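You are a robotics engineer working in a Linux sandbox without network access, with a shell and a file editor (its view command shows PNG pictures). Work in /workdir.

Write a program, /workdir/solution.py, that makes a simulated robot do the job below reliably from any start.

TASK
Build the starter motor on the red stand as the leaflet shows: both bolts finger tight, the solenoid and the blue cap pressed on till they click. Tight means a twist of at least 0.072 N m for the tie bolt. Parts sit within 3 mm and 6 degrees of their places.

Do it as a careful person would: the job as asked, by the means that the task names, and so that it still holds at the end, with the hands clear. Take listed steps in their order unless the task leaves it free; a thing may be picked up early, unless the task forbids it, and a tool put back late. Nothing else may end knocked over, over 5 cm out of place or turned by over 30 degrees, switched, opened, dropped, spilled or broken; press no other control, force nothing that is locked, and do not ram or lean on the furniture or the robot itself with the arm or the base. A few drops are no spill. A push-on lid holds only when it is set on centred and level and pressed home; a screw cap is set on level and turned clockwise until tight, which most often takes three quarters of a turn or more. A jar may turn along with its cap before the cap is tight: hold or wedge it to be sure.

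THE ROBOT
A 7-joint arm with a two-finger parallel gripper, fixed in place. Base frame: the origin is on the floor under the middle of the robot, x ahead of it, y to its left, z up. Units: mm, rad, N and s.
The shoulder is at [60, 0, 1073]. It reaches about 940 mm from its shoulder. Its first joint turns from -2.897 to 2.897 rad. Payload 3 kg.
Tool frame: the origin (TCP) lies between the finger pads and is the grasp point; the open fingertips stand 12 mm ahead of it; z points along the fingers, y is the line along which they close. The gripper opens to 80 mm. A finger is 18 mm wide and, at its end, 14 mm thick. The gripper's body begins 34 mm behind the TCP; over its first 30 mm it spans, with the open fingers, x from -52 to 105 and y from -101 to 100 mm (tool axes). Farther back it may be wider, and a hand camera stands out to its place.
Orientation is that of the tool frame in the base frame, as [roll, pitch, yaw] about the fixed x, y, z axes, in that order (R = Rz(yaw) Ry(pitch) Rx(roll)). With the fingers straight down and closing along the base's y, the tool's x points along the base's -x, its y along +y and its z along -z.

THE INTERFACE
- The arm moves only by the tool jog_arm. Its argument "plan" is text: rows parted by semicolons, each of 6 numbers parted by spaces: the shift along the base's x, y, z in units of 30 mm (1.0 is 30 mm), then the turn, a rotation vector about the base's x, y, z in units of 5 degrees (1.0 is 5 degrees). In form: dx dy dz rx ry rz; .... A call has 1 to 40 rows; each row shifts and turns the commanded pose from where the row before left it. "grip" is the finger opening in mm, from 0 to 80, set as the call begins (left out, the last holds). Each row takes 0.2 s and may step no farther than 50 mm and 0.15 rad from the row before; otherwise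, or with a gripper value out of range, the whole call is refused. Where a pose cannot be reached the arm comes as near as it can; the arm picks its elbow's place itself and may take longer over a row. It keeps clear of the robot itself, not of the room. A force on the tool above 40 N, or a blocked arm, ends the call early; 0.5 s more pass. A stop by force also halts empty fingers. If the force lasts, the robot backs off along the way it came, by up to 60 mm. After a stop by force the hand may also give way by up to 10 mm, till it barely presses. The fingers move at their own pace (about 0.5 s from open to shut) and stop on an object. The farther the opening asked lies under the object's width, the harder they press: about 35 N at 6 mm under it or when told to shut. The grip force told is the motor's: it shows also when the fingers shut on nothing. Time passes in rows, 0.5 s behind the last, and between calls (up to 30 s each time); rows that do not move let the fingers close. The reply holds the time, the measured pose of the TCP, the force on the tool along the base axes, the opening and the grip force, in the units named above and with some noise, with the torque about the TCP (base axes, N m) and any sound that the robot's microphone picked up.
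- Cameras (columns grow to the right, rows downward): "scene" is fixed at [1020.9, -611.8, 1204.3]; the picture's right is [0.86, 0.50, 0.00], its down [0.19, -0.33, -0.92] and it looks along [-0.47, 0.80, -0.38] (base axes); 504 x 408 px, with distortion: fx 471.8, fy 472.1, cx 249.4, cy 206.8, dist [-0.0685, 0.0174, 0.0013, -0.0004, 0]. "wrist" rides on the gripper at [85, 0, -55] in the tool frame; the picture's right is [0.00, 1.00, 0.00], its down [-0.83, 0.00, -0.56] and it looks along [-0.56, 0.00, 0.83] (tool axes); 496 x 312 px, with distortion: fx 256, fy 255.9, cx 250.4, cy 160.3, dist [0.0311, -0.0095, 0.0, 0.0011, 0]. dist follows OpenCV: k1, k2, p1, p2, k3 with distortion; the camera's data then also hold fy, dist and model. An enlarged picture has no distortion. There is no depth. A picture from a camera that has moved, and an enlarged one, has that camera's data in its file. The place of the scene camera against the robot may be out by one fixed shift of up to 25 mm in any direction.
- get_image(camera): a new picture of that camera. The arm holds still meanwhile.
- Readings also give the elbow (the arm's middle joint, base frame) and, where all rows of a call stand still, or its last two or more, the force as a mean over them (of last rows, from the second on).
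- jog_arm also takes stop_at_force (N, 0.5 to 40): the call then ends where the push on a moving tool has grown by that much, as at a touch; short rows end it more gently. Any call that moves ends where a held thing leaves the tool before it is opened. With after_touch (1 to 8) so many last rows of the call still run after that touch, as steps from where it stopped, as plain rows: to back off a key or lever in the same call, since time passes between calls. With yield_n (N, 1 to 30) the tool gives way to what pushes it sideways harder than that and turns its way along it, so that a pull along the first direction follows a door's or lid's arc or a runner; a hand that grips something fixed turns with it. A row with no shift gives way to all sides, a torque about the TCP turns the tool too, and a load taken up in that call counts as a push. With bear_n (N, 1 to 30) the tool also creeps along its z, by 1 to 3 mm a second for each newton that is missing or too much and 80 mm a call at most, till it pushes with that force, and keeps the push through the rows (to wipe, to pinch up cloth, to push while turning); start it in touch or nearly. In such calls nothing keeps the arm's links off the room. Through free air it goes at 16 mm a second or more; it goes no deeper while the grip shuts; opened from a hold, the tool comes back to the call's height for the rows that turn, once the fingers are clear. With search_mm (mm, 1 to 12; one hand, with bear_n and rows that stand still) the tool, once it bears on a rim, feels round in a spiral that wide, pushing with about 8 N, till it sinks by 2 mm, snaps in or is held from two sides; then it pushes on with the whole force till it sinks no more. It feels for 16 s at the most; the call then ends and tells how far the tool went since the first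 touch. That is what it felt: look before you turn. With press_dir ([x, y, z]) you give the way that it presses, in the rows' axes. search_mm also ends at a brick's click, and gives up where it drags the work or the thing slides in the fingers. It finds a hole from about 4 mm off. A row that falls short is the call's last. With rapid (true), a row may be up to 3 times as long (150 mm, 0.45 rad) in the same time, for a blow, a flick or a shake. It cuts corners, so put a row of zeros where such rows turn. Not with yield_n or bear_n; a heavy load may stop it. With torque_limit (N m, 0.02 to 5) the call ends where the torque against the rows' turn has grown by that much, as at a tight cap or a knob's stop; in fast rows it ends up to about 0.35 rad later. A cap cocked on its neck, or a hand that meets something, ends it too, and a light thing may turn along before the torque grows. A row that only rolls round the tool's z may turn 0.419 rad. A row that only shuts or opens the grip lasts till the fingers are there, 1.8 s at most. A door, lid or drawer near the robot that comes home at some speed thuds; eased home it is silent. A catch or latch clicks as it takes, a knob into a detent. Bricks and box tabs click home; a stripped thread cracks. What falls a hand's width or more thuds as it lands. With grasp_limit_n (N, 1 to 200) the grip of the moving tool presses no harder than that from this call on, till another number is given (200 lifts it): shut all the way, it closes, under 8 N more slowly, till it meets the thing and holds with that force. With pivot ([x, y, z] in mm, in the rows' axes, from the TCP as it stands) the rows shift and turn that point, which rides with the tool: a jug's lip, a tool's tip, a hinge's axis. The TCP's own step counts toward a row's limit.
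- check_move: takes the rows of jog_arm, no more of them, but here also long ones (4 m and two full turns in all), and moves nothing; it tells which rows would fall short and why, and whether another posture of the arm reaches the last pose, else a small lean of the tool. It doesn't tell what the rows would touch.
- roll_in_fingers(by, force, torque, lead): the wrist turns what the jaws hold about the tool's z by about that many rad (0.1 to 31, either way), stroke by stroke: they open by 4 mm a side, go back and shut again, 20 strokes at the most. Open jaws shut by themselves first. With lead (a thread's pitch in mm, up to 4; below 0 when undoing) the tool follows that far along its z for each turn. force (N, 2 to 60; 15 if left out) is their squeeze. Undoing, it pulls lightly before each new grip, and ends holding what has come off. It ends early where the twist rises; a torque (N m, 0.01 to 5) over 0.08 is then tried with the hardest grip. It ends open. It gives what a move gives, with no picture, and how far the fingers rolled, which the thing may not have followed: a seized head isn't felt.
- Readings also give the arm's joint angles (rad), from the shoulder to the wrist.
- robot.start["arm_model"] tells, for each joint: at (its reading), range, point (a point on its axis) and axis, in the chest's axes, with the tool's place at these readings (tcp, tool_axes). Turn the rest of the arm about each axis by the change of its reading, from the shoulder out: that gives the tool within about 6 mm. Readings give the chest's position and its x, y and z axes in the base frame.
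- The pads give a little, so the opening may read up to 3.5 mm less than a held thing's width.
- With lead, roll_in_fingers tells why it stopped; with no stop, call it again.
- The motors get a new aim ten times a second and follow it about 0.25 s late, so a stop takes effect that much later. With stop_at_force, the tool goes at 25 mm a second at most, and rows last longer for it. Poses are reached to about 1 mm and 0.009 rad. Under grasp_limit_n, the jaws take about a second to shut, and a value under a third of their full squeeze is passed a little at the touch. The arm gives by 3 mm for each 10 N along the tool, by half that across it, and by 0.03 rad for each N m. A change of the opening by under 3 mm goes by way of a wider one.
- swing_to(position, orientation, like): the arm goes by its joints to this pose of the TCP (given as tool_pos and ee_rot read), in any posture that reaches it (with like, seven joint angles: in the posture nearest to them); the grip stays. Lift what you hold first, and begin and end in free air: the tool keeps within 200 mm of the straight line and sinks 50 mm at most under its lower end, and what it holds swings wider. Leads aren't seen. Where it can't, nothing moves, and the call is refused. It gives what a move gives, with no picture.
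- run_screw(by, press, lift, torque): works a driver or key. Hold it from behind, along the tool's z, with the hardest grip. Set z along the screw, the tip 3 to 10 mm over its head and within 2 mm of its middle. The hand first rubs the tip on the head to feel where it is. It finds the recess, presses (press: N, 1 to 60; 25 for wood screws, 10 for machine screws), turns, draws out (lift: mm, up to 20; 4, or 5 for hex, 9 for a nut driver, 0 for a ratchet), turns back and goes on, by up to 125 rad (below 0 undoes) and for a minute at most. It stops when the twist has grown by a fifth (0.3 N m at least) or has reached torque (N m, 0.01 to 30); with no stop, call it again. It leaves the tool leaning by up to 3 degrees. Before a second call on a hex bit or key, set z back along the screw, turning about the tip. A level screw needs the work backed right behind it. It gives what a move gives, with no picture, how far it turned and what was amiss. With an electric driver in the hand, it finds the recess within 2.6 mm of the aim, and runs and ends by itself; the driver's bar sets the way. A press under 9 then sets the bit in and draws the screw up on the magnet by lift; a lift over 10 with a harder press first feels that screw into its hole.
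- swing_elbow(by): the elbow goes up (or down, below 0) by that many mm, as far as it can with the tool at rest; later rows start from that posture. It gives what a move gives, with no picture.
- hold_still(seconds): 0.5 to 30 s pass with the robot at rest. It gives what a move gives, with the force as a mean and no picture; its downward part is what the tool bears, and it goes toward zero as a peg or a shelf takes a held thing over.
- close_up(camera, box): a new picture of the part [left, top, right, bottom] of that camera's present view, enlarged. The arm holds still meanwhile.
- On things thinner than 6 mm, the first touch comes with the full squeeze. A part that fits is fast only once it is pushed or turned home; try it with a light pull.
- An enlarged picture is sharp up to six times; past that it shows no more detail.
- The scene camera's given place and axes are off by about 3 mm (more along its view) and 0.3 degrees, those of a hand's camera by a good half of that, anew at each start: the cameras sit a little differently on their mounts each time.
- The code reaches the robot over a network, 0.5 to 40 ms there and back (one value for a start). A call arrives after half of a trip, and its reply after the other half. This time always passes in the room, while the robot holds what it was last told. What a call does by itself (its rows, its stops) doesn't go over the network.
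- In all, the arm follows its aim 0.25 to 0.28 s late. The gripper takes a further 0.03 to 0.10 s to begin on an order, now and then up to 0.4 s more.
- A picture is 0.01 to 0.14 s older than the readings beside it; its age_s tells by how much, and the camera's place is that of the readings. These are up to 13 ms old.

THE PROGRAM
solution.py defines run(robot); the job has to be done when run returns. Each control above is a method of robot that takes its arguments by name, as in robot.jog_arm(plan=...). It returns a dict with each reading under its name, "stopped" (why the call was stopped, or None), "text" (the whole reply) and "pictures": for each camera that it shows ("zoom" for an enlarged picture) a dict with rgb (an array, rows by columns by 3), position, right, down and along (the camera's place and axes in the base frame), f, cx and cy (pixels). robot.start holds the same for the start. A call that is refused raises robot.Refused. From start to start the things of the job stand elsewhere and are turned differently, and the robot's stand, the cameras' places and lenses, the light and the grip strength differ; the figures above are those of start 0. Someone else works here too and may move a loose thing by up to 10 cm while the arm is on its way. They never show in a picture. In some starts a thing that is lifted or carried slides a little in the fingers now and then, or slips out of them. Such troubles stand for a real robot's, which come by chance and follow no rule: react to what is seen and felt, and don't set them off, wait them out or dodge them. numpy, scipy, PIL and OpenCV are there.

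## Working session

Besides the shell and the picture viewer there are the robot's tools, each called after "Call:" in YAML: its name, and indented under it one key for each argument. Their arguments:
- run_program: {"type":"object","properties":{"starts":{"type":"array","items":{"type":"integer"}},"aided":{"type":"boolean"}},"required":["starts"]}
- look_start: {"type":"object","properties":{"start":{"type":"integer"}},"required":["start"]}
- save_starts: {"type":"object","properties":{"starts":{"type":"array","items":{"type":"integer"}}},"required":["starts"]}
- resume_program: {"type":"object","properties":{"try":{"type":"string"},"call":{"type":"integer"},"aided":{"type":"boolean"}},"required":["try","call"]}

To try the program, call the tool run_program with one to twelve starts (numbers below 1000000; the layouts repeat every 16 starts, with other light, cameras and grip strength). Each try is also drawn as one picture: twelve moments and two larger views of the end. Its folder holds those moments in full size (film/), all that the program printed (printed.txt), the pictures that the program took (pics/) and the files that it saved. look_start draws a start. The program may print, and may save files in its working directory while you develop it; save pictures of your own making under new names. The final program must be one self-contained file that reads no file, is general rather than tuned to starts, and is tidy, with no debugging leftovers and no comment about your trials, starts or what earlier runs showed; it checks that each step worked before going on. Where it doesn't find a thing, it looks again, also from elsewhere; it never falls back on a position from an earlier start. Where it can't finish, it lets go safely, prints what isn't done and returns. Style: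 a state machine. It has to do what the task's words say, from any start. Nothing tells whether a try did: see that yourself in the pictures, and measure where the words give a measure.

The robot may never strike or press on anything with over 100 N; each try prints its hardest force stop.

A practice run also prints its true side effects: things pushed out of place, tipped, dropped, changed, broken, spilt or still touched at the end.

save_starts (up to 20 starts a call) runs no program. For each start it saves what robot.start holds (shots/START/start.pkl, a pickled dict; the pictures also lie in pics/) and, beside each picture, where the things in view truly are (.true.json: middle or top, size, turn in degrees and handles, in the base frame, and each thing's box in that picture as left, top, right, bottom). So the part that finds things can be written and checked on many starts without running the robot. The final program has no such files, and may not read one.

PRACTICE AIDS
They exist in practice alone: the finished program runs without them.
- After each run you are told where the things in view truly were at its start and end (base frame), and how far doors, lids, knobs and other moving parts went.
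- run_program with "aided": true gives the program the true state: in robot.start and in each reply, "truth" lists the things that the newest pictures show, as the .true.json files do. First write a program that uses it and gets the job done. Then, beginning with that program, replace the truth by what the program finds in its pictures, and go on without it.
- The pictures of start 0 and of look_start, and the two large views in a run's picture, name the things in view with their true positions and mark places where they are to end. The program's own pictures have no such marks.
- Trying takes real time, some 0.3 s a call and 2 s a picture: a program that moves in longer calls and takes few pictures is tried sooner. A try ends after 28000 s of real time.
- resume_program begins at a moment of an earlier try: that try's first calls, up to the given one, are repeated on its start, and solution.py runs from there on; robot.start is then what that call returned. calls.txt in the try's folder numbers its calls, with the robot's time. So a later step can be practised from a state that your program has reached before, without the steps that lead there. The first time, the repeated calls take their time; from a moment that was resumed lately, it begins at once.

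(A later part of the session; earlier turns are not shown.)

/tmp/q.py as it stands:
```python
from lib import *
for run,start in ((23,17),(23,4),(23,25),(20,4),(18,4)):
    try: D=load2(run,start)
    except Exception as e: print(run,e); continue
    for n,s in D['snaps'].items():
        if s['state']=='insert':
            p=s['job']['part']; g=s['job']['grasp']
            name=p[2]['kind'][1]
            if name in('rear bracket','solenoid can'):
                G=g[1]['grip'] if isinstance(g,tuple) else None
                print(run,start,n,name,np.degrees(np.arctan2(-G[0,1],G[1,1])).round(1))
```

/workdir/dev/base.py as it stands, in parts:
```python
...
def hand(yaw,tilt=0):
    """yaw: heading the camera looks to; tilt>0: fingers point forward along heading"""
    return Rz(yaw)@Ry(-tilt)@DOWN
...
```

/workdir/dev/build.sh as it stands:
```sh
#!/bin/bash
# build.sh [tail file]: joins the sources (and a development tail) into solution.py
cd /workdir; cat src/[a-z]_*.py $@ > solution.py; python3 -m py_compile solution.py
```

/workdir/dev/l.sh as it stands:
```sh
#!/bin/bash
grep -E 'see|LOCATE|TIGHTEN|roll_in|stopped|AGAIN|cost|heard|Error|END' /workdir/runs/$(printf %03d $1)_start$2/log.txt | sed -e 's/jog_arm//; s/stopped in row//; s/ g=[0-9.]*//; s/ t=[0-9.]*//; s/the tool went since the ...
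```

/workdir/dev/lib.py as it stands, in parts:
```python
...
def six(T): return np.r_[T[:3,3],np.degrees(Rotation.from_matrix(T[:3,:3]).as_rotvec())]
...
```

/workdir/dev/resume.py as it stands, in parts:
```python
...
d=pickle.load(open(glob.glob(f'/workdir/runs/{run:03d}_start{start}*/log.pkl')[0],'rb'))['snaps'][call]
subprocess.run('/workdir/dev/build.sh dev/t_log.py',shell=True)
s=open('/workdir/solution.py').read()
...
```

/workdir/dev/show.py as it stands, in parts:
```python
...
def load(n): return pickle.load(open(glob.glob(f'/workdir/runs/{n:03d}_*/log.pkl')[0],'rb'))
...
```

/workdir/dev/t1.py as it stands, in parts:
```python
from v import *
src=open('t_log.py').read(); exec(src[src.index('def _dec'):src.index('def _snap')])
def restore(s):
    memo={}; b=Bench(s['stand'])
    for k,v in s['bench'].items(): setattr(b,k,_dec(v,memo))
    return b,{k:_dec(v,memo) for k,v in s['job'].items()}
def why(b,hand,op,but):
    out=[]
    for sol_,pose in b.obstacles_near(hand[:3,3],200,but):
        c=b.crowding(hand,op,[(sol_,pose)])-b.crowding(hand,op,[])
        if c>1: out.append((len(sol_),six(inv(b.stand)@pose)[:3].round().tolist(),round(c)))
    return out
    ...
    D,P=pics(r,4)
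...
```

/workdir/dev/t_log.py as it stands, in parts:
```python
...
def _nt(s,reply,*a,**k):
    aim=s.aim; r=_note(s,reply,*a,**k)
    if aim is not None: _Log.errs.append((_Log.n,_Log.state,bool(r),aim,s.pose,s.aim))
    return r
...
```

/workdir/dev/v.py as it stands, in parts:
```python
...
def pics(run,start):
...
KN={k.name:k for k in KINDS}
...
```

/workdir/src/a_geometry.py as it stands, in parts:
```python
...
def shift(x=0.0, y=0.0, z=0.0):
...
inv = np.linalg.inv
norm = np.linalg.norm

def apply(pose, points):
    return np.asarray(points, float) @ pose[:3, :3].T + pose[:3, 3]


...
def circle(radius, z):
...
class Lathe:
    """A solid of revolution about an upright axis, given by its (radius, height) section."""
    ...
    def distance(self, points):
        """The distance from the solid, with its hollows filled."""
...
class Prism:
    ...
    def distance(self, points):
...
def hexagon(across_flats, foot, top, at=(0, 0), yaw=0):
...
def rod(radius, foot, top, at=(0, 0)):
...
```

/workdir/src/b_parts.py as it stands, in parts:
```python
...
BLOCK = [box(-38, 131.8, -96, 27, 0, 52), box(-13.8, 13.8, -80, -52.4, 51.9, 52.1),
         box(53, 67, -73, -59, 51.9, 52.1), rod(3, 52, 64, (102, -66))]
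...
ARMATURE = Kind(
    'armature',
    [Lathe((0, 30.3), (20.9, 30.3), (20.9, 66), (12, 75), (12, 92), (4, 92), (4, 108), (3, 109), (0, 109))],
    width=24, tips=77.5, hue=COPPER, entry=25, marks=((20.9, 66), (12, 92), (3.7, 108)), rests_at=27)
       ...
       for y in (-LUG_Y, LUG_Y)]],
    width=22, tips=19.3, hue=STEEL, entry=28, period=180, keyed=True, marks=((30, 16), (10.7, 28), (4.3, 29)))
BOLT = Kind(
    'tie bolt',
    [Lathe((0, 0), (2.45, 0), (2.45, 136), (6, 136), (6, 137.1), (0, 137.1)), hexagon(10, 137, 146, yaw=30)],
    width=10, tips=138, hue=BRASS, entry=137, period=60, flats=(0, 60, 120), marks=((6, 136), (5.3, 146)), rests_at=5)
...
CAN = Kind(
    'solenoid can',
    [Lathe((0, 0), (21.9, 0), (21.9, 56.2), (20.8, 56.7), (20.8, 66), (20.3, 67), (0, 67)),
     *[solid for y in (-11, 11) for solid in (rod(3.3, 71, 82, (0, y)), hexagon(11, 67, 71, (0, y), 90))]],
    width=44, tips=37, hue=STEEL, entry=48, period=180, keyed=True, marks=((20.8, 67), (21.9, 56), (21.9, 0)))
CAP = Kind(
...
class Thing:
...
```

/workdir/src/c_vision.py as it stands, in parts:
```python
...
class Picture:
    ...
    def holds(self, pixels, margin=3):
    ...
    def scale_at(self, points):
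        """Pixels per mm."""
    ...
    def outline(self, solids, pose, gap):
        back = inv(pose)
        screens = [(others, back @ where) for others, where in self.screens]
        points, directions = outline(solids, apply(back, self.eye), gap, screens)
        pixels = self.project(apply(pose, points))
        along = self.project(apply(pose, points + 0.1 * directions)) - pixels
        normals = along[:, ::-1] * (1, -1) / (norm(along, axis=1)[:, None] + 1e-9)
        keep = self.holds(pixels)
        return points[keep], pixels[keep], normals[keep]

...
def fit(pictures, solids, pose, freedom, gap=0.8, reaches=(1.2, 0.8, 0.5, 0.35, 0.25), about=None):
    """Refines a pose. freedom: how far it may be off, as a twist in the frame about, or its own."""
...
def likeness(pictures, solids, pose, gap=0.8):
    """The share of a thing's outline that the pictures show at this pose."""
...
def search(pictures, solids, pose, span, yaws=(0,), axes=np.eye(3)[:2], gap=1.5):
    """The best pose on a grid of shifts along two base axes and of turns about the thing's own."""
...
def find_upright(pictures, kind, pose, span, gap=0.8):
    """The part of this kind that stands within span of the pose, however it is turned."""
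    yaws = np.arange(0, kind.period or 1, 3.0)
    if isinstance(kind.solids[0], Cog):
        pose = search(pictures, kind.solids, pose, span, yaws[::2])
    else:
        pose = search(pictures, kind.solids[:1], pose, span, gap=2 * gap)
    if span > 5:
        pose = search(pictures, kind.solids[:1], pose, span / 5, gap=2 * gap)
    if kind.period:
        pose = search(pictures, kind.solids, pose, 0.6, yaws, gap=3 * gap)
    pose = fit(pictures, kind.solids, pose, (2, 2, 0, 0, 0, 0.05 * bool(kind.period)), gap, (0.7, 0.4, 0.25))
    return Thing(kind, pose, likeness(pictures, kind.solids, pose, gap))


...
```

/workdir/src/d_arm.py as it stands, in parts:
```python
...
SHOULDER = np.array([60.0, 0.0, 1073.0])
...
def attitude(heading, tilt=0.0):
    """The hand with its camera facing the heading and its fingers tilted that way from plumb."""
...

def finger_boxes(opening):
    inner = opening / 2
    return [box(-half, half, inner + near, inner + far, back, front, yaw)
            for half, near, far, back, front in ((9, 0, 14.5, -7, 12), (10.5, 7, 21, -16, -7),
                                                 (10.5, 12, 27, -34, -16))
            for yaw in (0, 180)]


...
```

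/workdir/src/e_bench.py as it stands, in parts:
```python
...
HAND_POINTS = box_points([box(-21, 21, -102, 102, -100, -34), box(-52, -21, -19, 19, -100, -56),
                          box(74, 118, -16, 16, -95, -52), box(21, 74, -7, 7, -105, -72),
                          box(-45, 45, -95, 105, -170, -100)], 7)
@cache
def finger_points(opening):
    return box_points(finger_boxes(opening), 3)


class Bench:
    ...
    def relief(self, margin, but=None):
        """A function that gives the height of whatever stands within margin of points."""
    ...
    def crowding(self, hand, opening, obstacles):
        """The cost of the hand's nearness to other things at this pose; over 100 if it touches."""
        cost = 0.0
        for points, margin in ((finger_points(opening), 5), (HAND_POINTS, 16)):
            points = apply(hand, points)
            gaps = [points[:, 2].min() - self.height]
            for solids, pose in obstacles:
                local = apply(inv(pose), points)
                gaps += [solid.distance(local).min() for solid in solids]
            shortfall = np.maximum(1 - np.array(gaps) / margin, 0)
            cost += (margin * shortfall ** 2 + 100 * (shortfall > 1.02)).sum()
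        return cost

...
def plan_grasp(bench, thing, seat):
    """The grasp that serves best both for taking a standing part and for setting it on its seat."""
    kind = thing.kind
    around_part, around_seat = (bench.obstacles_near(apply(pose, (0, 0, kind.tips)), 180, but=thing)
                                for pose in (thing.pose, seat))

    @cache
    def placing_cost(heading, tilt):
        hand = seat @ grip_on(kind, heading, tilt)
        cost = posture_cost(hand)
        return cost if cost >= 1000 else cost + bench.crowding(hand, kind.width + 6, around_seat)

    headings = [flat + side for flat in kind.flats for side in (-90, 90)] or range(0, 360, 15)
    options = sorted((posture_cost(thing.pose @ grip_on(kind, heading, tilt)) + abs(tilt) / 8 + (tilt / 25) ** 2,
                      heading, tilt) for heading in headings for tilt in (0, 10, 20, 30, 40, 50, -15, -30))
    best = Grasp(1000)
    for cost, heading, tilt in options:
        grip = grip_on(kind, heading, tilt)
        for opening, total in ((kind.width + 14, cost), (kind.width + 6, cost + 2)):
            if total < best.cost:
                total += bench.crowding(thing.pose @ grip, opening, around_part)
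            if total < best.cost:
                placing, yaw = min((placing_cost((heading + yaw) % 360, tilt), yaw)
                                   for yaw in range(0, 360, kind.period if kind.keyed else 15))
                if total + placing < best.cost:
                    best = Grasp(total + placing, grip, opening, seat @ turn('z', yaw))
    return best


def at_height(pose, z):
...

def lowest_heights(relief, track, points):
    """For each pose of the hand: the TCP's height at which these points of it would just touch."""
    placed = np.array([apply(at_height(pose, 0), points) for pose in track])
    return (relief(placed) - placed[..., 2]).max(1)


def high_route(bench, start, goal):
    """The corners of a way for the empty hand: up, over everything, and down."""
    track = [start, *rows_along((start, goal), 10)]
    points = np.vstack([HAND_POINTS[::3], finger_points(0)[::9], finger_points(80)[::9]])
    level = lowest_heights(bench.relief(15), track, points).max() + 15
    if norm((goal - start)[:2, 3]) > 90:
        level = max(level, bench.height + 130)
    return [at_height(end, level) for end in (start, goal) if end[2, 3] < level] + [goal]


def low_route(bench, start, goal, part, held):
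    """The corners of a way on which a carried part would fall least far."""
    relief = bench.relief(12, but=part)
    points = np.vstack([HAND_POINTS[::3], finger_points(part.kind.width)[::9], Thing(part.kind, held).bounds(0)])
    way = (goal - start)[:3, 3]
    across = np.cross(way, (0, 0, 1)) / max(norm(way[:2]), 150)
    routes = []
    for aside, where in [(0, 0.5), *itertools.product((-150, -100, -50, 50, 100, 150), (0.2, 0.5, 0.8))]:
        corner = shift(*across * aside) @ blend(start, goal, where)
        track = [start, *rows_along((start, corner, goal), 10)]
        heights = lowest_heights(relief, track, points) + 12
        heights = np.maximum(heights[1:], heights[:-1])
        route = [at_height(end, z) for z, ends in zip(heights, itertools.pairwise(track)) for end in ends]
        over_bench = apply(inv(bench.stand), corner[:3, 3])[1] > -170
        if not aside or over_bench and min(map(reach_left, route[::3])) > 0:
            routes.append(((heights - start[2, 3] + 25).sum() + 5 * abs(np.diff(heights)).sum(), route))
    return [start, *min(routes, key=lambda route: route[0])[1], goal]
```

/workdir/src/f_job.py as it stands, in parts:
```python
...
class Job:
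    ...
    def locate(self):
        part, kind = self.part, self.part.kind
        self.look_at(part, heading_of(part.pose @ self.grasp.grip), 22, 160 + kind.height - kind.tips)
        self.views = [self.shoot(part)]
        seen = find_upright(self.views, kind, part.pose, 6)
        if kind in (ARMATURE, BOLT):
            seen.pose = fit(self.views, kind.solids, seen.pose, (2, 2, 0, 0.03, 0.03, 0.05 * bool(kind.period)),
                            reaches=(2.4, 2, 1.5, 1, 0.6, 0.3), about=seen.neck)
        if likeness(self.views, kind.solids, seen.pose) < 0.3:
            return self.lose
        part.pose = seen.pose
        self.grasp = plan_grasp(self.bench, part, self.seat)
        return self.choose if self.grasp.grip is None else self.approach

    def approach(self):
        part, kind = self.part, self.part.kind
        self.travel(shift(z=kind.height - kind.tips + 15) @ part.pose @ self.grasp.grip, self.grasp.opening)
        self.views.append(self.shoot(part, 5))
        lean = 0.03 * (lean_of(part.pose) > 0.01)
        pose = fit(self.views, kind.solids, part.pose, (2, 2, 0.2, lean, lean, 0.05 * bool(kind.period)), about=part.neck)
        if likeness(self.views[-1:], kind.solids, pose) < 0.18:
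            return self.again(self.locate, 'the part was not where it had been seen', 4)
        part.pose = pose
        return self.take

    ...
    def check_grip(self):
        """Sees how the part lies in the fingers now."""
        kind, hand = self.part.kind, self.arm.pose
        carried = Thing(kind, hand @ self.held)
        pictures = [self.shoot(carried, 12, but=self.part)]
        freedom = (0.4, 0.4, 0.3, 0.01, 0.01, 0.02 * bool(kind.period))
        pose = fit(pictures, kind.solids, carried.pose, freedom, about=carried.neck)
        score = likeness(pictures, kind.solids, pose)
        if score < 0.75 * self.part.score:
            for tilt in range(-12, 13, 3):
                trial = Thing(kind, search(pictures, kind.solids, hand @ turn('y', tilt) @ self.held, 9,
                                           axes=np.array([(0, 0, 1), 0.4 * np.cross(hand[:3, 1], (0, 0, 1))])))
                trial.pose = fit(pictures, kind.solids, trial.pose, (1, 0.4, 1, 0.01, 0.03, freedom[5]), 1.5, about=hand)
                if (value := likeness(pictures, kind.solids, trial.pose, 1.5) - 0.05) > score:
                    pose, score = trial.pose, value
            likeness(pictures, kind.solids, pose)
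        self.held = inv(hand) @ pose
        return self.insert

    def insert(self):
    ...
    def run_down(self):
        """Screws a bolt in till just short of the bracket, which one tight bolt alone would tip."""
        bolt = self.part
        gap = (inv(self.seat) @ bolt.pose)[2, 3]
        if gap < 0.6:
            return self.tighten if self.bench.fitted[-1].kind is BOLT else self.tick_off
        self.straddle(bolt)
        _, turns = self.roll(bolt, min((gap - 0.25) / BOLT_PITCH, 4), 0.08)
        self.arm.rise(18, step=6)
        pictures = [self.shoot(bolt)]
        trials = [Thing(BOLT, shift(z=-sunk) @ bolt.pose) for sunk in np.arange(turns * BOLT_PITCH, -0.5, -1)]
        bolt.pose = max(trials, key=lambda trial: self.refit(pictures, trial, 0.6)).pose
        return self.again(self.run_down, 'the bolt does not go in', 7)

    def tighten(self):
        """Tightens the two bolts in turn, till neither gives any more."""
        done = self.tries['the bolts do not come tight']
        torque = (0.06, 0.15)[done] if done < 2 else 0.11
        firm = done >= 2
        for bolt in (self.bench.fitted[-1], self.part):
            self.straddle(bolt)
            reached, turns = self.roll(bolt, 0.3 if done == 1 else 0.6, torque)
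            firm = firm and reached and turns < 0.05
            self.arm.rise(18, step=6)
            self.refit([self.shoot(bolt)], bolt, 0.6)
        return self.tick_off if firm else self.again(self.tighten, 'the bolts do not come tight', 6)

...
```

View /workdir/tmp/m.png

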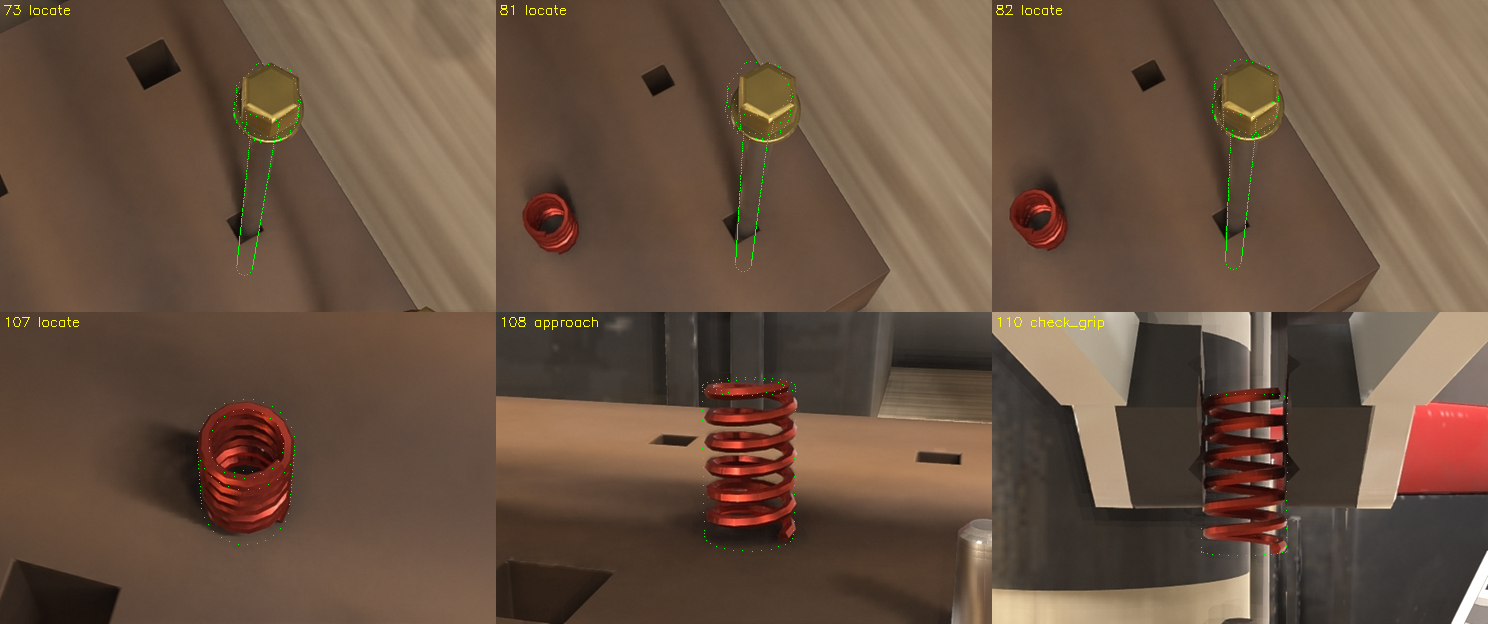

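```bash
cd /workdir/dev && cp /tmp/q.py q.py && python3 q.py; grep -A12 "INSERT solenoid can" ../runs/020_start4/log.txt ../runs/018_start4/log.txt | grep see | cut -c1-200 | head; python3 - <<'E'
import pickle
d=pickle.load(open('/workdir/shots/0/start.pkl','rb'))
print(d.keys()); print(d['arm_model'])
E
```

```text
23 17 269 rear bracket -60.0
23 17 288 rear bracket -75.0
23 17 309 rear bracket -75.0
23 17 328 rear bracket -75.0
23 4 271 rear bracket -75.0
23 4 533 solenoid can -30.0
23 25 385 rear bracket -45.0
20 4 440 solenoid can -0.0
dict_keys(['stopped', 'text', 'time_s', 'tool_pos', 'ee_rot', 'ft_force', 'wrist_torque', 'gripper_width', 'grip_force', 'joint angles', 'elbow', 'chest position', 'chest axes', 'pictures', 'arm_model'])
{'at': [-0.34348, -0.45832, -0.03822, 2.55953, -0.01955, 1.04004, -0.36792], 'range': [[-2.86234, 2.86234], [-1.72788, 1.72788], [-2.86234, 2.86234], [0.10472, 3.03687], [-2.86234, 2.86234], [-0.57596, 3.12414], [-3.64774, 2.07694]], 'point': [[60.0, 0.0, 0.0], [60.0, 0.0, 0.0], [-71.6, 47.1, 283.4], [-3.1, 19.2, 319.9], [344.3, -116.4, 196.6], [344.3, -116.4, 196.6], [426.4, -148.0, 89.6]], 'axis': [[0.0, 0.0, 1.0], [0.3368, 0.9416, 0.0], [-0.4166, 0.149, 0.8968], [0.3688, 0.9294, 0.0169], [0.8048, -0.3101, -0.5061], [0.3596, 0.9331, 0.0], [0.0, 0.0, -1.0]], 'slides': [False, False, False, False, False, False, False], 'tcp': [426.4, -148.0, -10.4], 'tool_axes': [[-1.0, 0.0, 0.0], [0.0, 1.0, 0.0], [0.0, 0.0, -1.0]]}
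```

```bash
cd /workdir && python3 - <<'E'
import re
def sub(f,a,b,n=1):
    s=open(f).read(); assert s.count(a)>=1,(f,a); open(f,'w').write(s.replace(a,b) if n==0 else s.replace(a,b,n))
sub('src/a_geometry.py','def apply(pose, points):','''def unit(vector):
    return vector / (norm(vector) + 1e-12)


def apply(pose, points):''')
sub('src/d_arm.py','''def finger_boxes(opening):''','''def forearm_of(hand):
    """The frame of the wrist joint, with x up the forearm and y to its left, when the elbow is up."""
    wrist = last_joint = apply(hand, (0, 0, -207))
    for _ in range(3):
        span, home = norm(SHOULDER - wrist), unit(SHOULDER - wrist)
        angle = np.arccos(np.clip((span ** 2 + 393 ** 2 - 327 ** 2) / (2 * span * 393), -1, 1)) + 0.21
        forearm = home * np.cos(angle) + unit((0, 0, 1) - home * home[2]) * np.sin(angle)
        wrist = last_joint + 88 * unit(forearm - hand[:3, 2] * (forearm @ hand[:3, 2]))
    left = unit(np.cross(hand[:3, 2], forearm))
    frame = shift(*wrist)
    frame[:3, :3] = np.column_stack([forearm, left, np.cross(forearm, left)])
    return frame


def finger_boxes(opening):''')
sub('src/e_bench.py','''

@cache
def finger_points''','''
FOREARM_POINTS = np.array([(x, y, z) for y in range(-55, 131, 14) for x, z in (
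    *circle(52, 0)[:, :2], *itertools.product(range(15, 260, 15), (-55,)))])


def arm_points(hand):
    return np.vstack([apply(hand, HAND_POINTS), apply(forearm_of(hand), FOREARM_POINTS)])


@cache
def finger_points''')
sub('src/e_bench.py','''        for points, margin in ((finger_points(opening), 5), (HAND_POINTS, 16)):
            points = apply(hand, points)
            gaps = [points[:, 2].min() - self.height]
            for solids, pose in obstacles:
                local = apply(inv(pose), points)
                gaps += [solid.distance(local).min() for solid in solids]
''','''        for points, margin in ((apply(hand, finger_points(opening)), 5), (arm_points(hand), 16)):
            gaps = [points[:, 2].min() - self.height]
            for solids, pose in obstacles:
                local = apply(inv(pose), points)
                gaps += [solid.distance(local[local[:, 2] < solid.top + margin]).min(initial=margin)
                         for solid in solids]
''')
sub('src/e_bench.py','(0, 0, kind.tips)), 180, but=thing)','(0, 0, kind.tips)), 330, but=thing)')
sub('src/e_bench.py','''def lowest_heights(relief, track, points):
    """For each pose of the hand: the TCP's height at which these points of it would just touch."""
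    placed = np.array([apply(at_height(pose, 0), points) for pose in track])
    return (relief(placed) - placed[..., 2]).max(1)
''','''def lowest_heights(relief, track, points):
    """For each pose of the hand: the TCP's height at which the arm or these points would just touch."""
    placed = np.array([np.vstack([apply(hand, points), arm_points(hand)]) - (0, 0, hand[2, 3]) for hand in track])
    return (relief(placed) - placed[..., 2]).max(1)
''')
sub('src/e_bench.py','np.vstack([HAND_POINTS[::3], finger_points(0)','np.vstack([finger_points(0)')
sub('src/e_bench.py','np.vstack([HAND_POINTS[::3], finger_points(part','np.vstack([finger_points(part')
sub('src/c_vision.py','''        normals = along[:, ::-1] * (1, -1) / (norm(along, axis=1)[:, None] + 1e-9)
        keep = self.holds(pixels)
''','''        lengths = norm(along, axis=1) + 1e-9
        normals = along[:, ::-1] * (1, -1) / lengths[:, None]
        evenly = np.diff(np.floor(np.cumsum(lengths / (0.1 * self.scale_at(apply(pose, points)).max(initial=0.1)))), prepend=0) > 0
        keep = self.holds(pixels) & evenly
''')
sub('src/b_parts.py',"entry=28, period=180, keyed=True, marks","entry=28, period=180, keyed=True, flats=tuple(np.arange(0, 180, 22.5)), marks")
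sub('src/b_parts.py',"entry=48, period=180, keyed=True, marks","entry=48, period=180, keyed=True, flats=tuple(range(0, 180, 18)), marks")
sub('src/b_parts.py',"[Lathe((0, 0), (2.45, 0), (2.45, 136), (6, 136), (6, 137.1), (0, 137.1)), hexagon(10, 137, 146, yaw=30)]","[rod(6, 136, 137.1), hexagon(10, 137, 146, yaw=30), rod(2.45, 0, 136.2)]")
sub('src/c_vision.py',"""    if isinstance(kind.solids[0], Cog):
        pose = search(pictures, kind.solids, pose, span, yaws[::2])
    else:
        pose = search(pictures, kind.solids[:1], pose, span, gap=2 * gap)
    if span > 5:
        pose = search(pictures, kind.solids[:1], pose, span / 5, gap=2 * gap)
""","""    angular = kind.period and not kind.keyed
    body = kind.solids[:2 if angular else 1]
    pose = search(pictures, body, pose, span, yaws[::2] if angular else (0,), gap=2 * gap)
    if span > 5:
        pose = search(pictures, body, pose, span / 5, gap=2 * gap)
""")
E
cd dev; cat > q.py <<'E'
from v import *
h=shift(426.4,-148,1062.6)@attitude(0); print(forearm_of(h))
for start in (4,25):
    D,P=pics(23,start)
    for i,p in enumerate(P):
        if p.d['state']=='locate':
            n,T=p.d['fits'][-1]; k=KN[n]
            snap=[s for c,s in D['snaps'].items() if c<=p.d['n']][-1]
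            p.screens.append((BLOCK,snap['bench']['block']))
            T0=p.d['fits'][0][1]
            s=find_upright([p],k,shift(2,-2)@T0,6); a=s.score
            if k in (ARMATURE, BOLT):
                s.pose = fit([p], k.solids, s.pose, (2, 2, 0, 0.03, 0.03, 0.05 * bool(k.period)),reaches=(1.5, 1, 0.6, 0.3), about=s.neck)
            nxt=P[i+1].d['fits'][-1][1]
            print(start,i,n,f'{a:.2f} {likeness([p],k.solids,s.pose):.2f}',six(inv(Thing(k,nxt).neck)@s.neck)[:5], [round(likeness([q],k.solids,q.d['fits'][-1][1]),2).item() for q in P[i+1:i+6]])
E
python3 q.py
```

```text
[[  -0.8     0.37   -0.47  344.81]
 [   0.32    0.93    0.19 -115.04]
 [   0.51    0.     -0.86 1269.6 ]
 [   0.      0.      0.      1.  ]]
4 7 pinion drive 0.76 0.76 [-0.01 -0.04 -0.09  0.   -0.  ] [0.65, 0.62, 0.69, 0.51, 0.76]
4 13 planet carrier 0.62 0.62 [0.15 0.16 0.05 0.   0.  ] [0.64, 0.68, 0.7, 0.7, 0.67]
4 19 planet gear 0.68 0.68 [ 0.11  0.02 -0.03 -0.   -0.  ] [0.58, 0.63, 0.64, 0.6, 0.65]
4 25 planet gear 0.66 0.66 [ 0.06  0.05  0.19 -0.   -0.  ] [0.61, 0.66, 0.27, 0.66, 0.63]
4 31 planet gear 0.68 0.68 [ 0.28  0.31 -0.24 -0.   -0.  ] [0.66, 0.63, 0.32, 0.62, 0.65]
4 37 ring gear 0.70 0.70 [ 0.03 -0.07  0.01 -0.   -0.  ] [0.7, 0.67, 0.72, 0.65, 0.68]
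4 43 bearing disc 0.86 0.86 [-0.08 -0.08  0.01  0.    0.  ] [0.8, 0.82, 0.7, 0.75, 0.82]
4 49 armature 0.58 0.61 [-0.03  0.01 -0.   -0.24 -0.14] [0.56, 0.57, 0.51, 0.59, 0.61]
4 55 field yoke 0.80 0.80 [-0.06 -0.07  0.01 -0.    0.  ] [0.68, 0.75, 0.7, 0.66, 0.82]
4 61 brush ring 0.64 0.64 [-0.12 -0.01  0.    0.   -0.  ] [0.66, 0.55, 0.42, 0.5, 0.62]
4 67 rear bracket 0.78 0.78 [ 0.13  0.09 -0.01 -0.   -0.  ] [0.71, 0.73, 0.7, 0.74, 0.72]
4 73 tie bolt 0.50 0.50 [ 0.39  0.07  0.08  0.06 -1.39] [0.49, 0.47, 0.55, 0.32, 0.55]
4 81 tie bolt 0.47 0.50 [ 0.95  0.21  0.02 -0.11 -0.32] [0.35, 0.51, 0.54, 0.57, 0.61]
4 82 tie bolt 0.42 0.42 [ 0.58  0.29  0.05 -0.11 -1.66] [0.51, 0.54, 0.57, 0.61, 0.5]
4 101 solenoid core 0.68 0.68 [ 0.05  0.02 -0.05 -0.    0.  ] [0.62, 0.52, 0.5, 0.34, 0.48]
4 107 return spring 0.54 0.54 [ 0.17 -0.49  0.08 -0.    0.  ] [0.24, 0.34, 0.26, 0.17, 0.44]
4 113 solenoid can 0.78 0.78 [-0.01  0.06  0.1  -0.    0.  ] [0.65, 0.82, 0.69, 0.41, 0.72]
4 119 blue cap 0.78 0.78 [ 0.14 -0.03  0.02  0.    0.  ] [0.77, 0.71, 0.62, 0.73, 0.72]
25 7 pinion drive 0.75 0.75 [ 0.03 -0.01  0.04 -0.   -0.  ] [0.77, 0.69, 0.69, 0.54, 0.78]
25 13 planet carrier 0.71 0.71 [-0.05  0.13  0.08  0.    0.  ] [0.71, 0.63, 0.56, 0.68, 0.7]
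25 19 planet gear 0.65 0.65 [ 0.    0.   -0.01 -0.   -0.  ] [-0.01, 0.0, 0.61, 0.37, 0.58]
25 21 planet gear 0.01 0.01 [ 20.87 -73.24  -0.    -0.     0.  ] [0.61, 0.37, 0.58, 0.65, 0.59]
25 22 planet gear 0.61 0.61 [-0.16  0.03  0.08 -0.    0.  ] [0.37, 0.58, 0.65, 0.59, 0.58]
25 25 planet gear 0.65 0.65 [ 0.02  0.05  0.12 -0.   -0.  ] [0.59, 0.58, 0.61, 0.61, 0.57]
25 31 planet gear 0.67 0.67 [-0.13 -0.08 -0.03  0.    0.  ] [0.63, 0.58, 0.56, 0.58, 0.64]
25 37 planet gear 0.73 0.73 [0.09 0.21 0.   0.   0.  ] [0.7, 0.7, 0.65, 0.63, 0.65]
25 43 ring gear 0.73 0.73 [-0.04 -0.1   0.01 -0.    0.  ] [0.67, 0.64, 0.73, 0.64, 0.66]
25 49 bearing disc 0.88 0.88 [-0.04 -0.06  0.28  0.    0.  ] [0.79, 0.81, 0.71, 0.7, 0.82]
25 55 armature 0.55 0.58 [-0.03 -0.   -0.01 -0.09 -0.37] [0.44, 0.41, 0.51, 0.57, 0.61]
25 61 field yoke 0.78 0.78 [ 0.06 -0.07  0.1   0.   -0.  ] [0.75, 0.72, 0.67, 0.65, 0.81]
25 67 brush ring 0.63 0.63 [-0.29 -0.22 -0.03 -0.    0.  ] [0.59, 0.56, 0.51, 0.43, 0.58]
25 73 rear bracket 0.75 0.75 [-0.01 -0.13  0.14  0.    0.  ] [0.68, 0.72, 0.75, 0.75, 0.73]
25 79 tie bolt 0.47 0.47 [ 0.51  0.04  0.08 -0.88 -0.97] [0.43, 0.49, 0.62, 0.35, 0.57]
25 87 tie bolt 0.49 0.63 [ 0.52 -0.21  0.05 -0.44 -0.36] [0.56, 0.55, 0.64, 0.61, 0.53]
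25 101 solenoid core 0.72 0.72 [ 0.03 -0.02 -0.02  0.    0.  ] [0.64, 0.63, 0.75, 0.34, 0.46]
25 107 return spring 0.50 0.50 [ 0.3  -0.5   0.19 -0.   -0.  ] [0.26, 0.29]
```

```bash
cd /workdir && sed -i 's/range(15, 260, 15), (-55,))/range(15, 260, 15), (55,))/' src/e_bench.py && cd dev && python3 v.py 23 4 74 75 76 77 78 91
```

```text
(no output)
```

View /workdir/tmp/m.png

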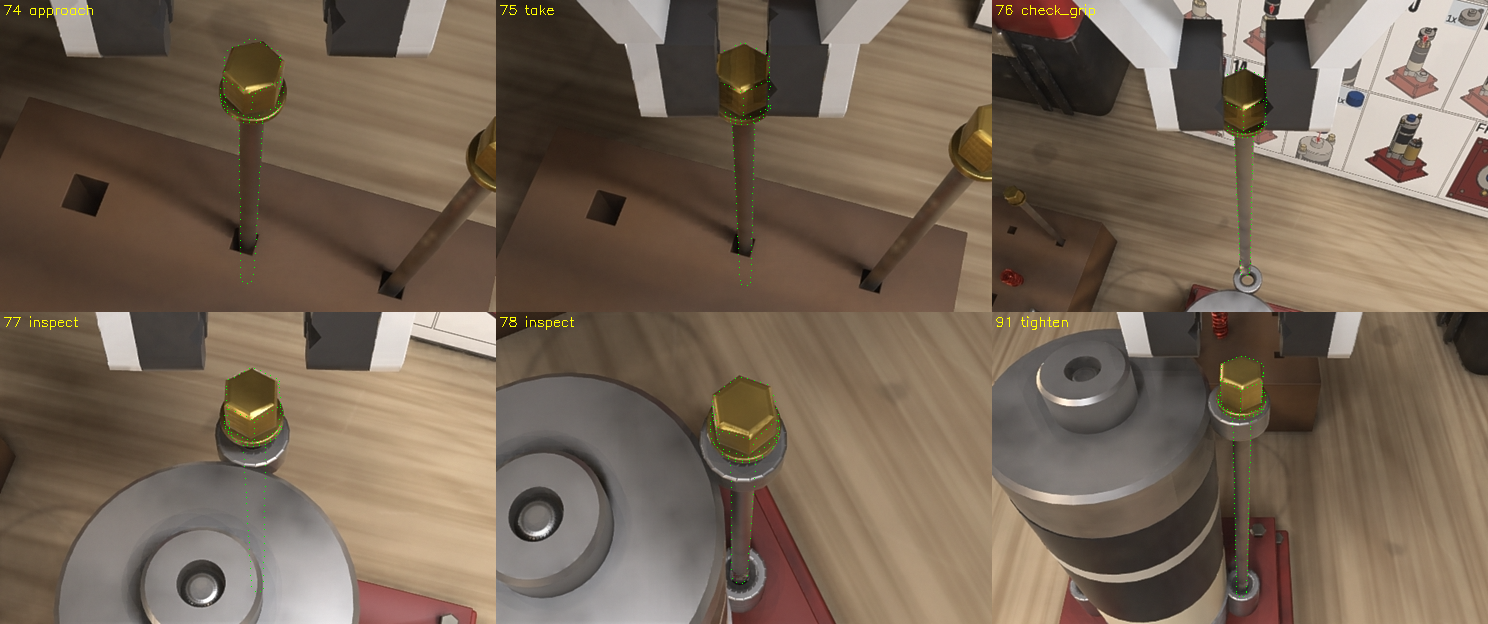

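```bash
cd /workdir && cat > dev/sub.py <<'E'
def sub(f,a,b,n=1):
    f='/workdir/'+f; s=open(f).read(); assert s.count(a)>=1,(f,a); open(f,'w').write(s.replace(a,b) if n==0 else s.replace(a,b,n))
E
python3 - <<'E'
import sys; sys.path.insert(0,'dev')
from sub import sub
sub('src/f_job.py','''        pose = fit(pictures, kind.solids, carried.pose, freedom, about=carried.neck)
''','''        if kind.keyed and kind is not CAN:
            carried.pose = search(pictures, kind.solids, carried.pose, 0, np.arange(-10, 11, 1.0))
        pose = fit(pictures, kind.solids, carried.pose, freedom, about=carried.neck)
''')
sub('src/f_job.py','reaches=(2.4, 2, 1.5, 1, 0.6, 0.3)','reaches=(1.5, 1, 0.6, 0.3)')
sub('src/f_job.py','if likeness(self.views, kind.solids, seen.pose) < 0.3:','if likeness(self.views, kind.solids, seen.pose) < 0.27:')
sub('src/f_job.py','(0.06, 0.15)[done] if done < 2 else 0.11','(0.06, 0.14)[done] if done < 2 else 0.1')
sub('src/f_job.py','pose) < 0.18:','pose) < 0.15:')
sub('dev/t_log.py',"aim,s.pose,s.aim))","aim,s.pose,s.aim,reply.get('elbow'),reply.get('joint angles')))")
sub('dev/l.sh','Error|END','Error|END|leant')
E
cat > dev/s.sh <<'E'
#!/bin/bash
# s.sh RUN: the troubles of each start
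for d in /workdir/runs/$(printf %03d $1)_start*; do echo "== $(basename $d)"; python3 - $d/log.txt <<'P'
import sys,re
st='';out=[]
for l in open(sys.argv[1]):
    l=l.rstrip()
    if re.match('[A-Z_]+ ',l) and 'call=' in l: st=re.sub(r' cpu.*','',l).replace('call=','@')
    t=None
    if 'AGAIN' in l and 'bolt does not go in' not in l and 'come tight' not in l: t=l.strip()[6:]
    elif re.search('leant|left the tool|thud|crack|search_mm|RESET|blocked|fell short',l): t=re.sub(r'jog_arm|\{[^}]*\}| t=\S+| g=\S+|F=\[.*?\]','',l).strip().replace('the tool went since the first touch','went').replace('it sank and bears again, or is held from two sides','SANK')[:170]
    elif l.startswith('END') or 'Error' in l: t=l
    if t:
        if out and out[-1][1]==t: out[-1][2]+=1
        else: out.append([st,t,1])
for s,t,n in out: print(' ',s if not t.startswith('END') else '',':',t,f'x{n}' if n>1 else '')
P
done
E
chmod +x dev/s.sh; dev/s.sh 23; cd dev && python3 t3.py 2>&1 | tail -20; cd ..; dev/build.sh dev/t_log.py
```

```text
== 023_start17
  INSPECT rear bracket @274 : the part does not sit right x4
   : END left=7 call=336 cpu=150 real=752 
== 023_start25
  SURVEY pinion drive @19 : parts are missing 
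  APPROACH planet gear @128 : the part was not where it had been seen 
  LOSE planet gear @133 : the part was lost 
  CARRY planet gear @176 : #177  36  p=[69.0, 704.0, 782.2]  w=0.0 stopped in row 9: the held thing left the tool; RESET 
  LOSE planet gear @177 : the part was lost 
  TAKE return spring @532 : #536  11  p=[220.6, 675.6, 811.4]  w=26.5 the forearm leant on something, up to 9 N 
  TAKE return spring @532 : #537  2  p=[220.2, 675.2, 811.1]  w=10.9 the forearm leant on something, up to 13 N 
  CARRY return spring @538 : #539  31  p=[329.1, 538.4, 981.1]  w=0.0 the forearm leant on something, up to 13 N | heard: thud | stopped in row 20: the held thing left the tool; RESET 
  LOSE return spring @539 : the part was lost 
  SURVEY return spring @539 : parts are missing x4
   : END left=3 call=665 cpu=189 real=1249 
== 023_start4
  INSERT brush ring @250 : #255  4  p=[385.2, 430.3, 933.6]  w=47.0 went: [0.0, -0.9, -1.1] 
  LOSE tie bolt @318 : the part was lost 
   : END left=0 call=570 cpu=206 real=1426 
ring gear 1.0 0.2 0.3 0.0 [12, 18, 21, 34, 54, 62, 62, 67, 82, 89, 89, 100, 109, 119, 122, 122, 122, 122, 118] 0.097
bearing disc 3.4 0.6 0.4 0.0 [12, 12, 12, 12, 12, 18, 18, 36, 56, 62, 62, 71, 84, 89, 104, 124, 129, 129, 129, 129, 125] 0.023
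armature 0.1 0.1 0.4 0.0 [62, 64, 67, 65, 64, 64, 64, 64, 64, 46, 25, 12, 12, 12, 12, 12, 12, 13, 18, 26, 47, 62, 62, 81, 102, 123, 129, 135, 135, 135, 131] 0.043
field yoke 7.8 1.3 0.3 0.0 [11, 13, 18, 36, 57, 62, 74, 84, 103, 123, 138, 158, 176, 187, 202, 219, 219, 217, 202, 188, 182] 0.001
brush ring 2.2 0.0 0.5 0.1 [11, 12, 12, 22, 23, 23, 23, 23, 12, 12, 12, 12, 12, 12, 12, 12, 27, 39, 60, 72, 72, 84, 89, 110, 130, 138, 145, 166, 187, 192, 202, 219, 219, 211, 202, 199] 0.067
rear bracket 0.0 0.0 0.3 0.0 [12, 12, 12, 12, 12, 12, 12, 18, 34, 47, 68, 81, 101, 114, 129, 133, 153, 174, 195, 203, 213, 219, 219, 203, 200, 210, 216] 0.006
tie bolt 3.2 0.2 0.3 0.0 [62, 64, 64, 64, 64, 48, 27, 12, 12, 12, 12, 12, 12, 12, 25, 29, 36, 57, 62, 81, 93, 114, 135, 156, 177, 198, 210, 210, 207] 0.016
tie bolt 3.1 0.3 0.3 0.0 [61, 64, 64, 65, 76, 64, 64, 64, 53, 32, 12, 12, 12, 12, 12, 12, 12, 12, 12, 20, 25, 42, 62, 65, 76, 96, 117, 138, 159, 180, 200, 210, 210, 207] 0.027
solenoid core 10.5 3.4 0.2 0.0 [12, 12, 12, 12, 12, 18, 29, 45, 62, 62, 81, 88, 89, 89, 95, 92, 85] 0.103
return spring 8.5 2.9 0.3 0.0 [64, 69, 76, 76, 69, 64, 56, 45, 30, 30, 29, 29, 29, 29, 29, 30, 39, 60, 81, 102, 122, 143, 152, 166, 180, 198, 212, 219, 219, 219, 210, 210, 201, 181, 160, 139, 125, 118] 0.048
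solenoid can 8.2 1.7 0.3 0.0 [12, 12, 12, 12, 12, 12, 12, 12, 12, 12, 12, 12, 12, 12, 12, 16, 18, 32, 54, 62, 84, 89, 100, 122, 130, 130, 134, 155, 176, 198, 210, 192, 171, 149, 134, 128] 0.106
blue cap 2.6 0.3 0.5 0.1 [12, 12, 12, 12, 12, 12, 12, 12, 12, 12, 14, 14, 12, 12, 12, 12, 12, 12, 12, 33, 54, 75, 95, 105, 109, 131, 152, 163, 179, 196, 212, 219, 221, 221, 221, 217] 0.014
```

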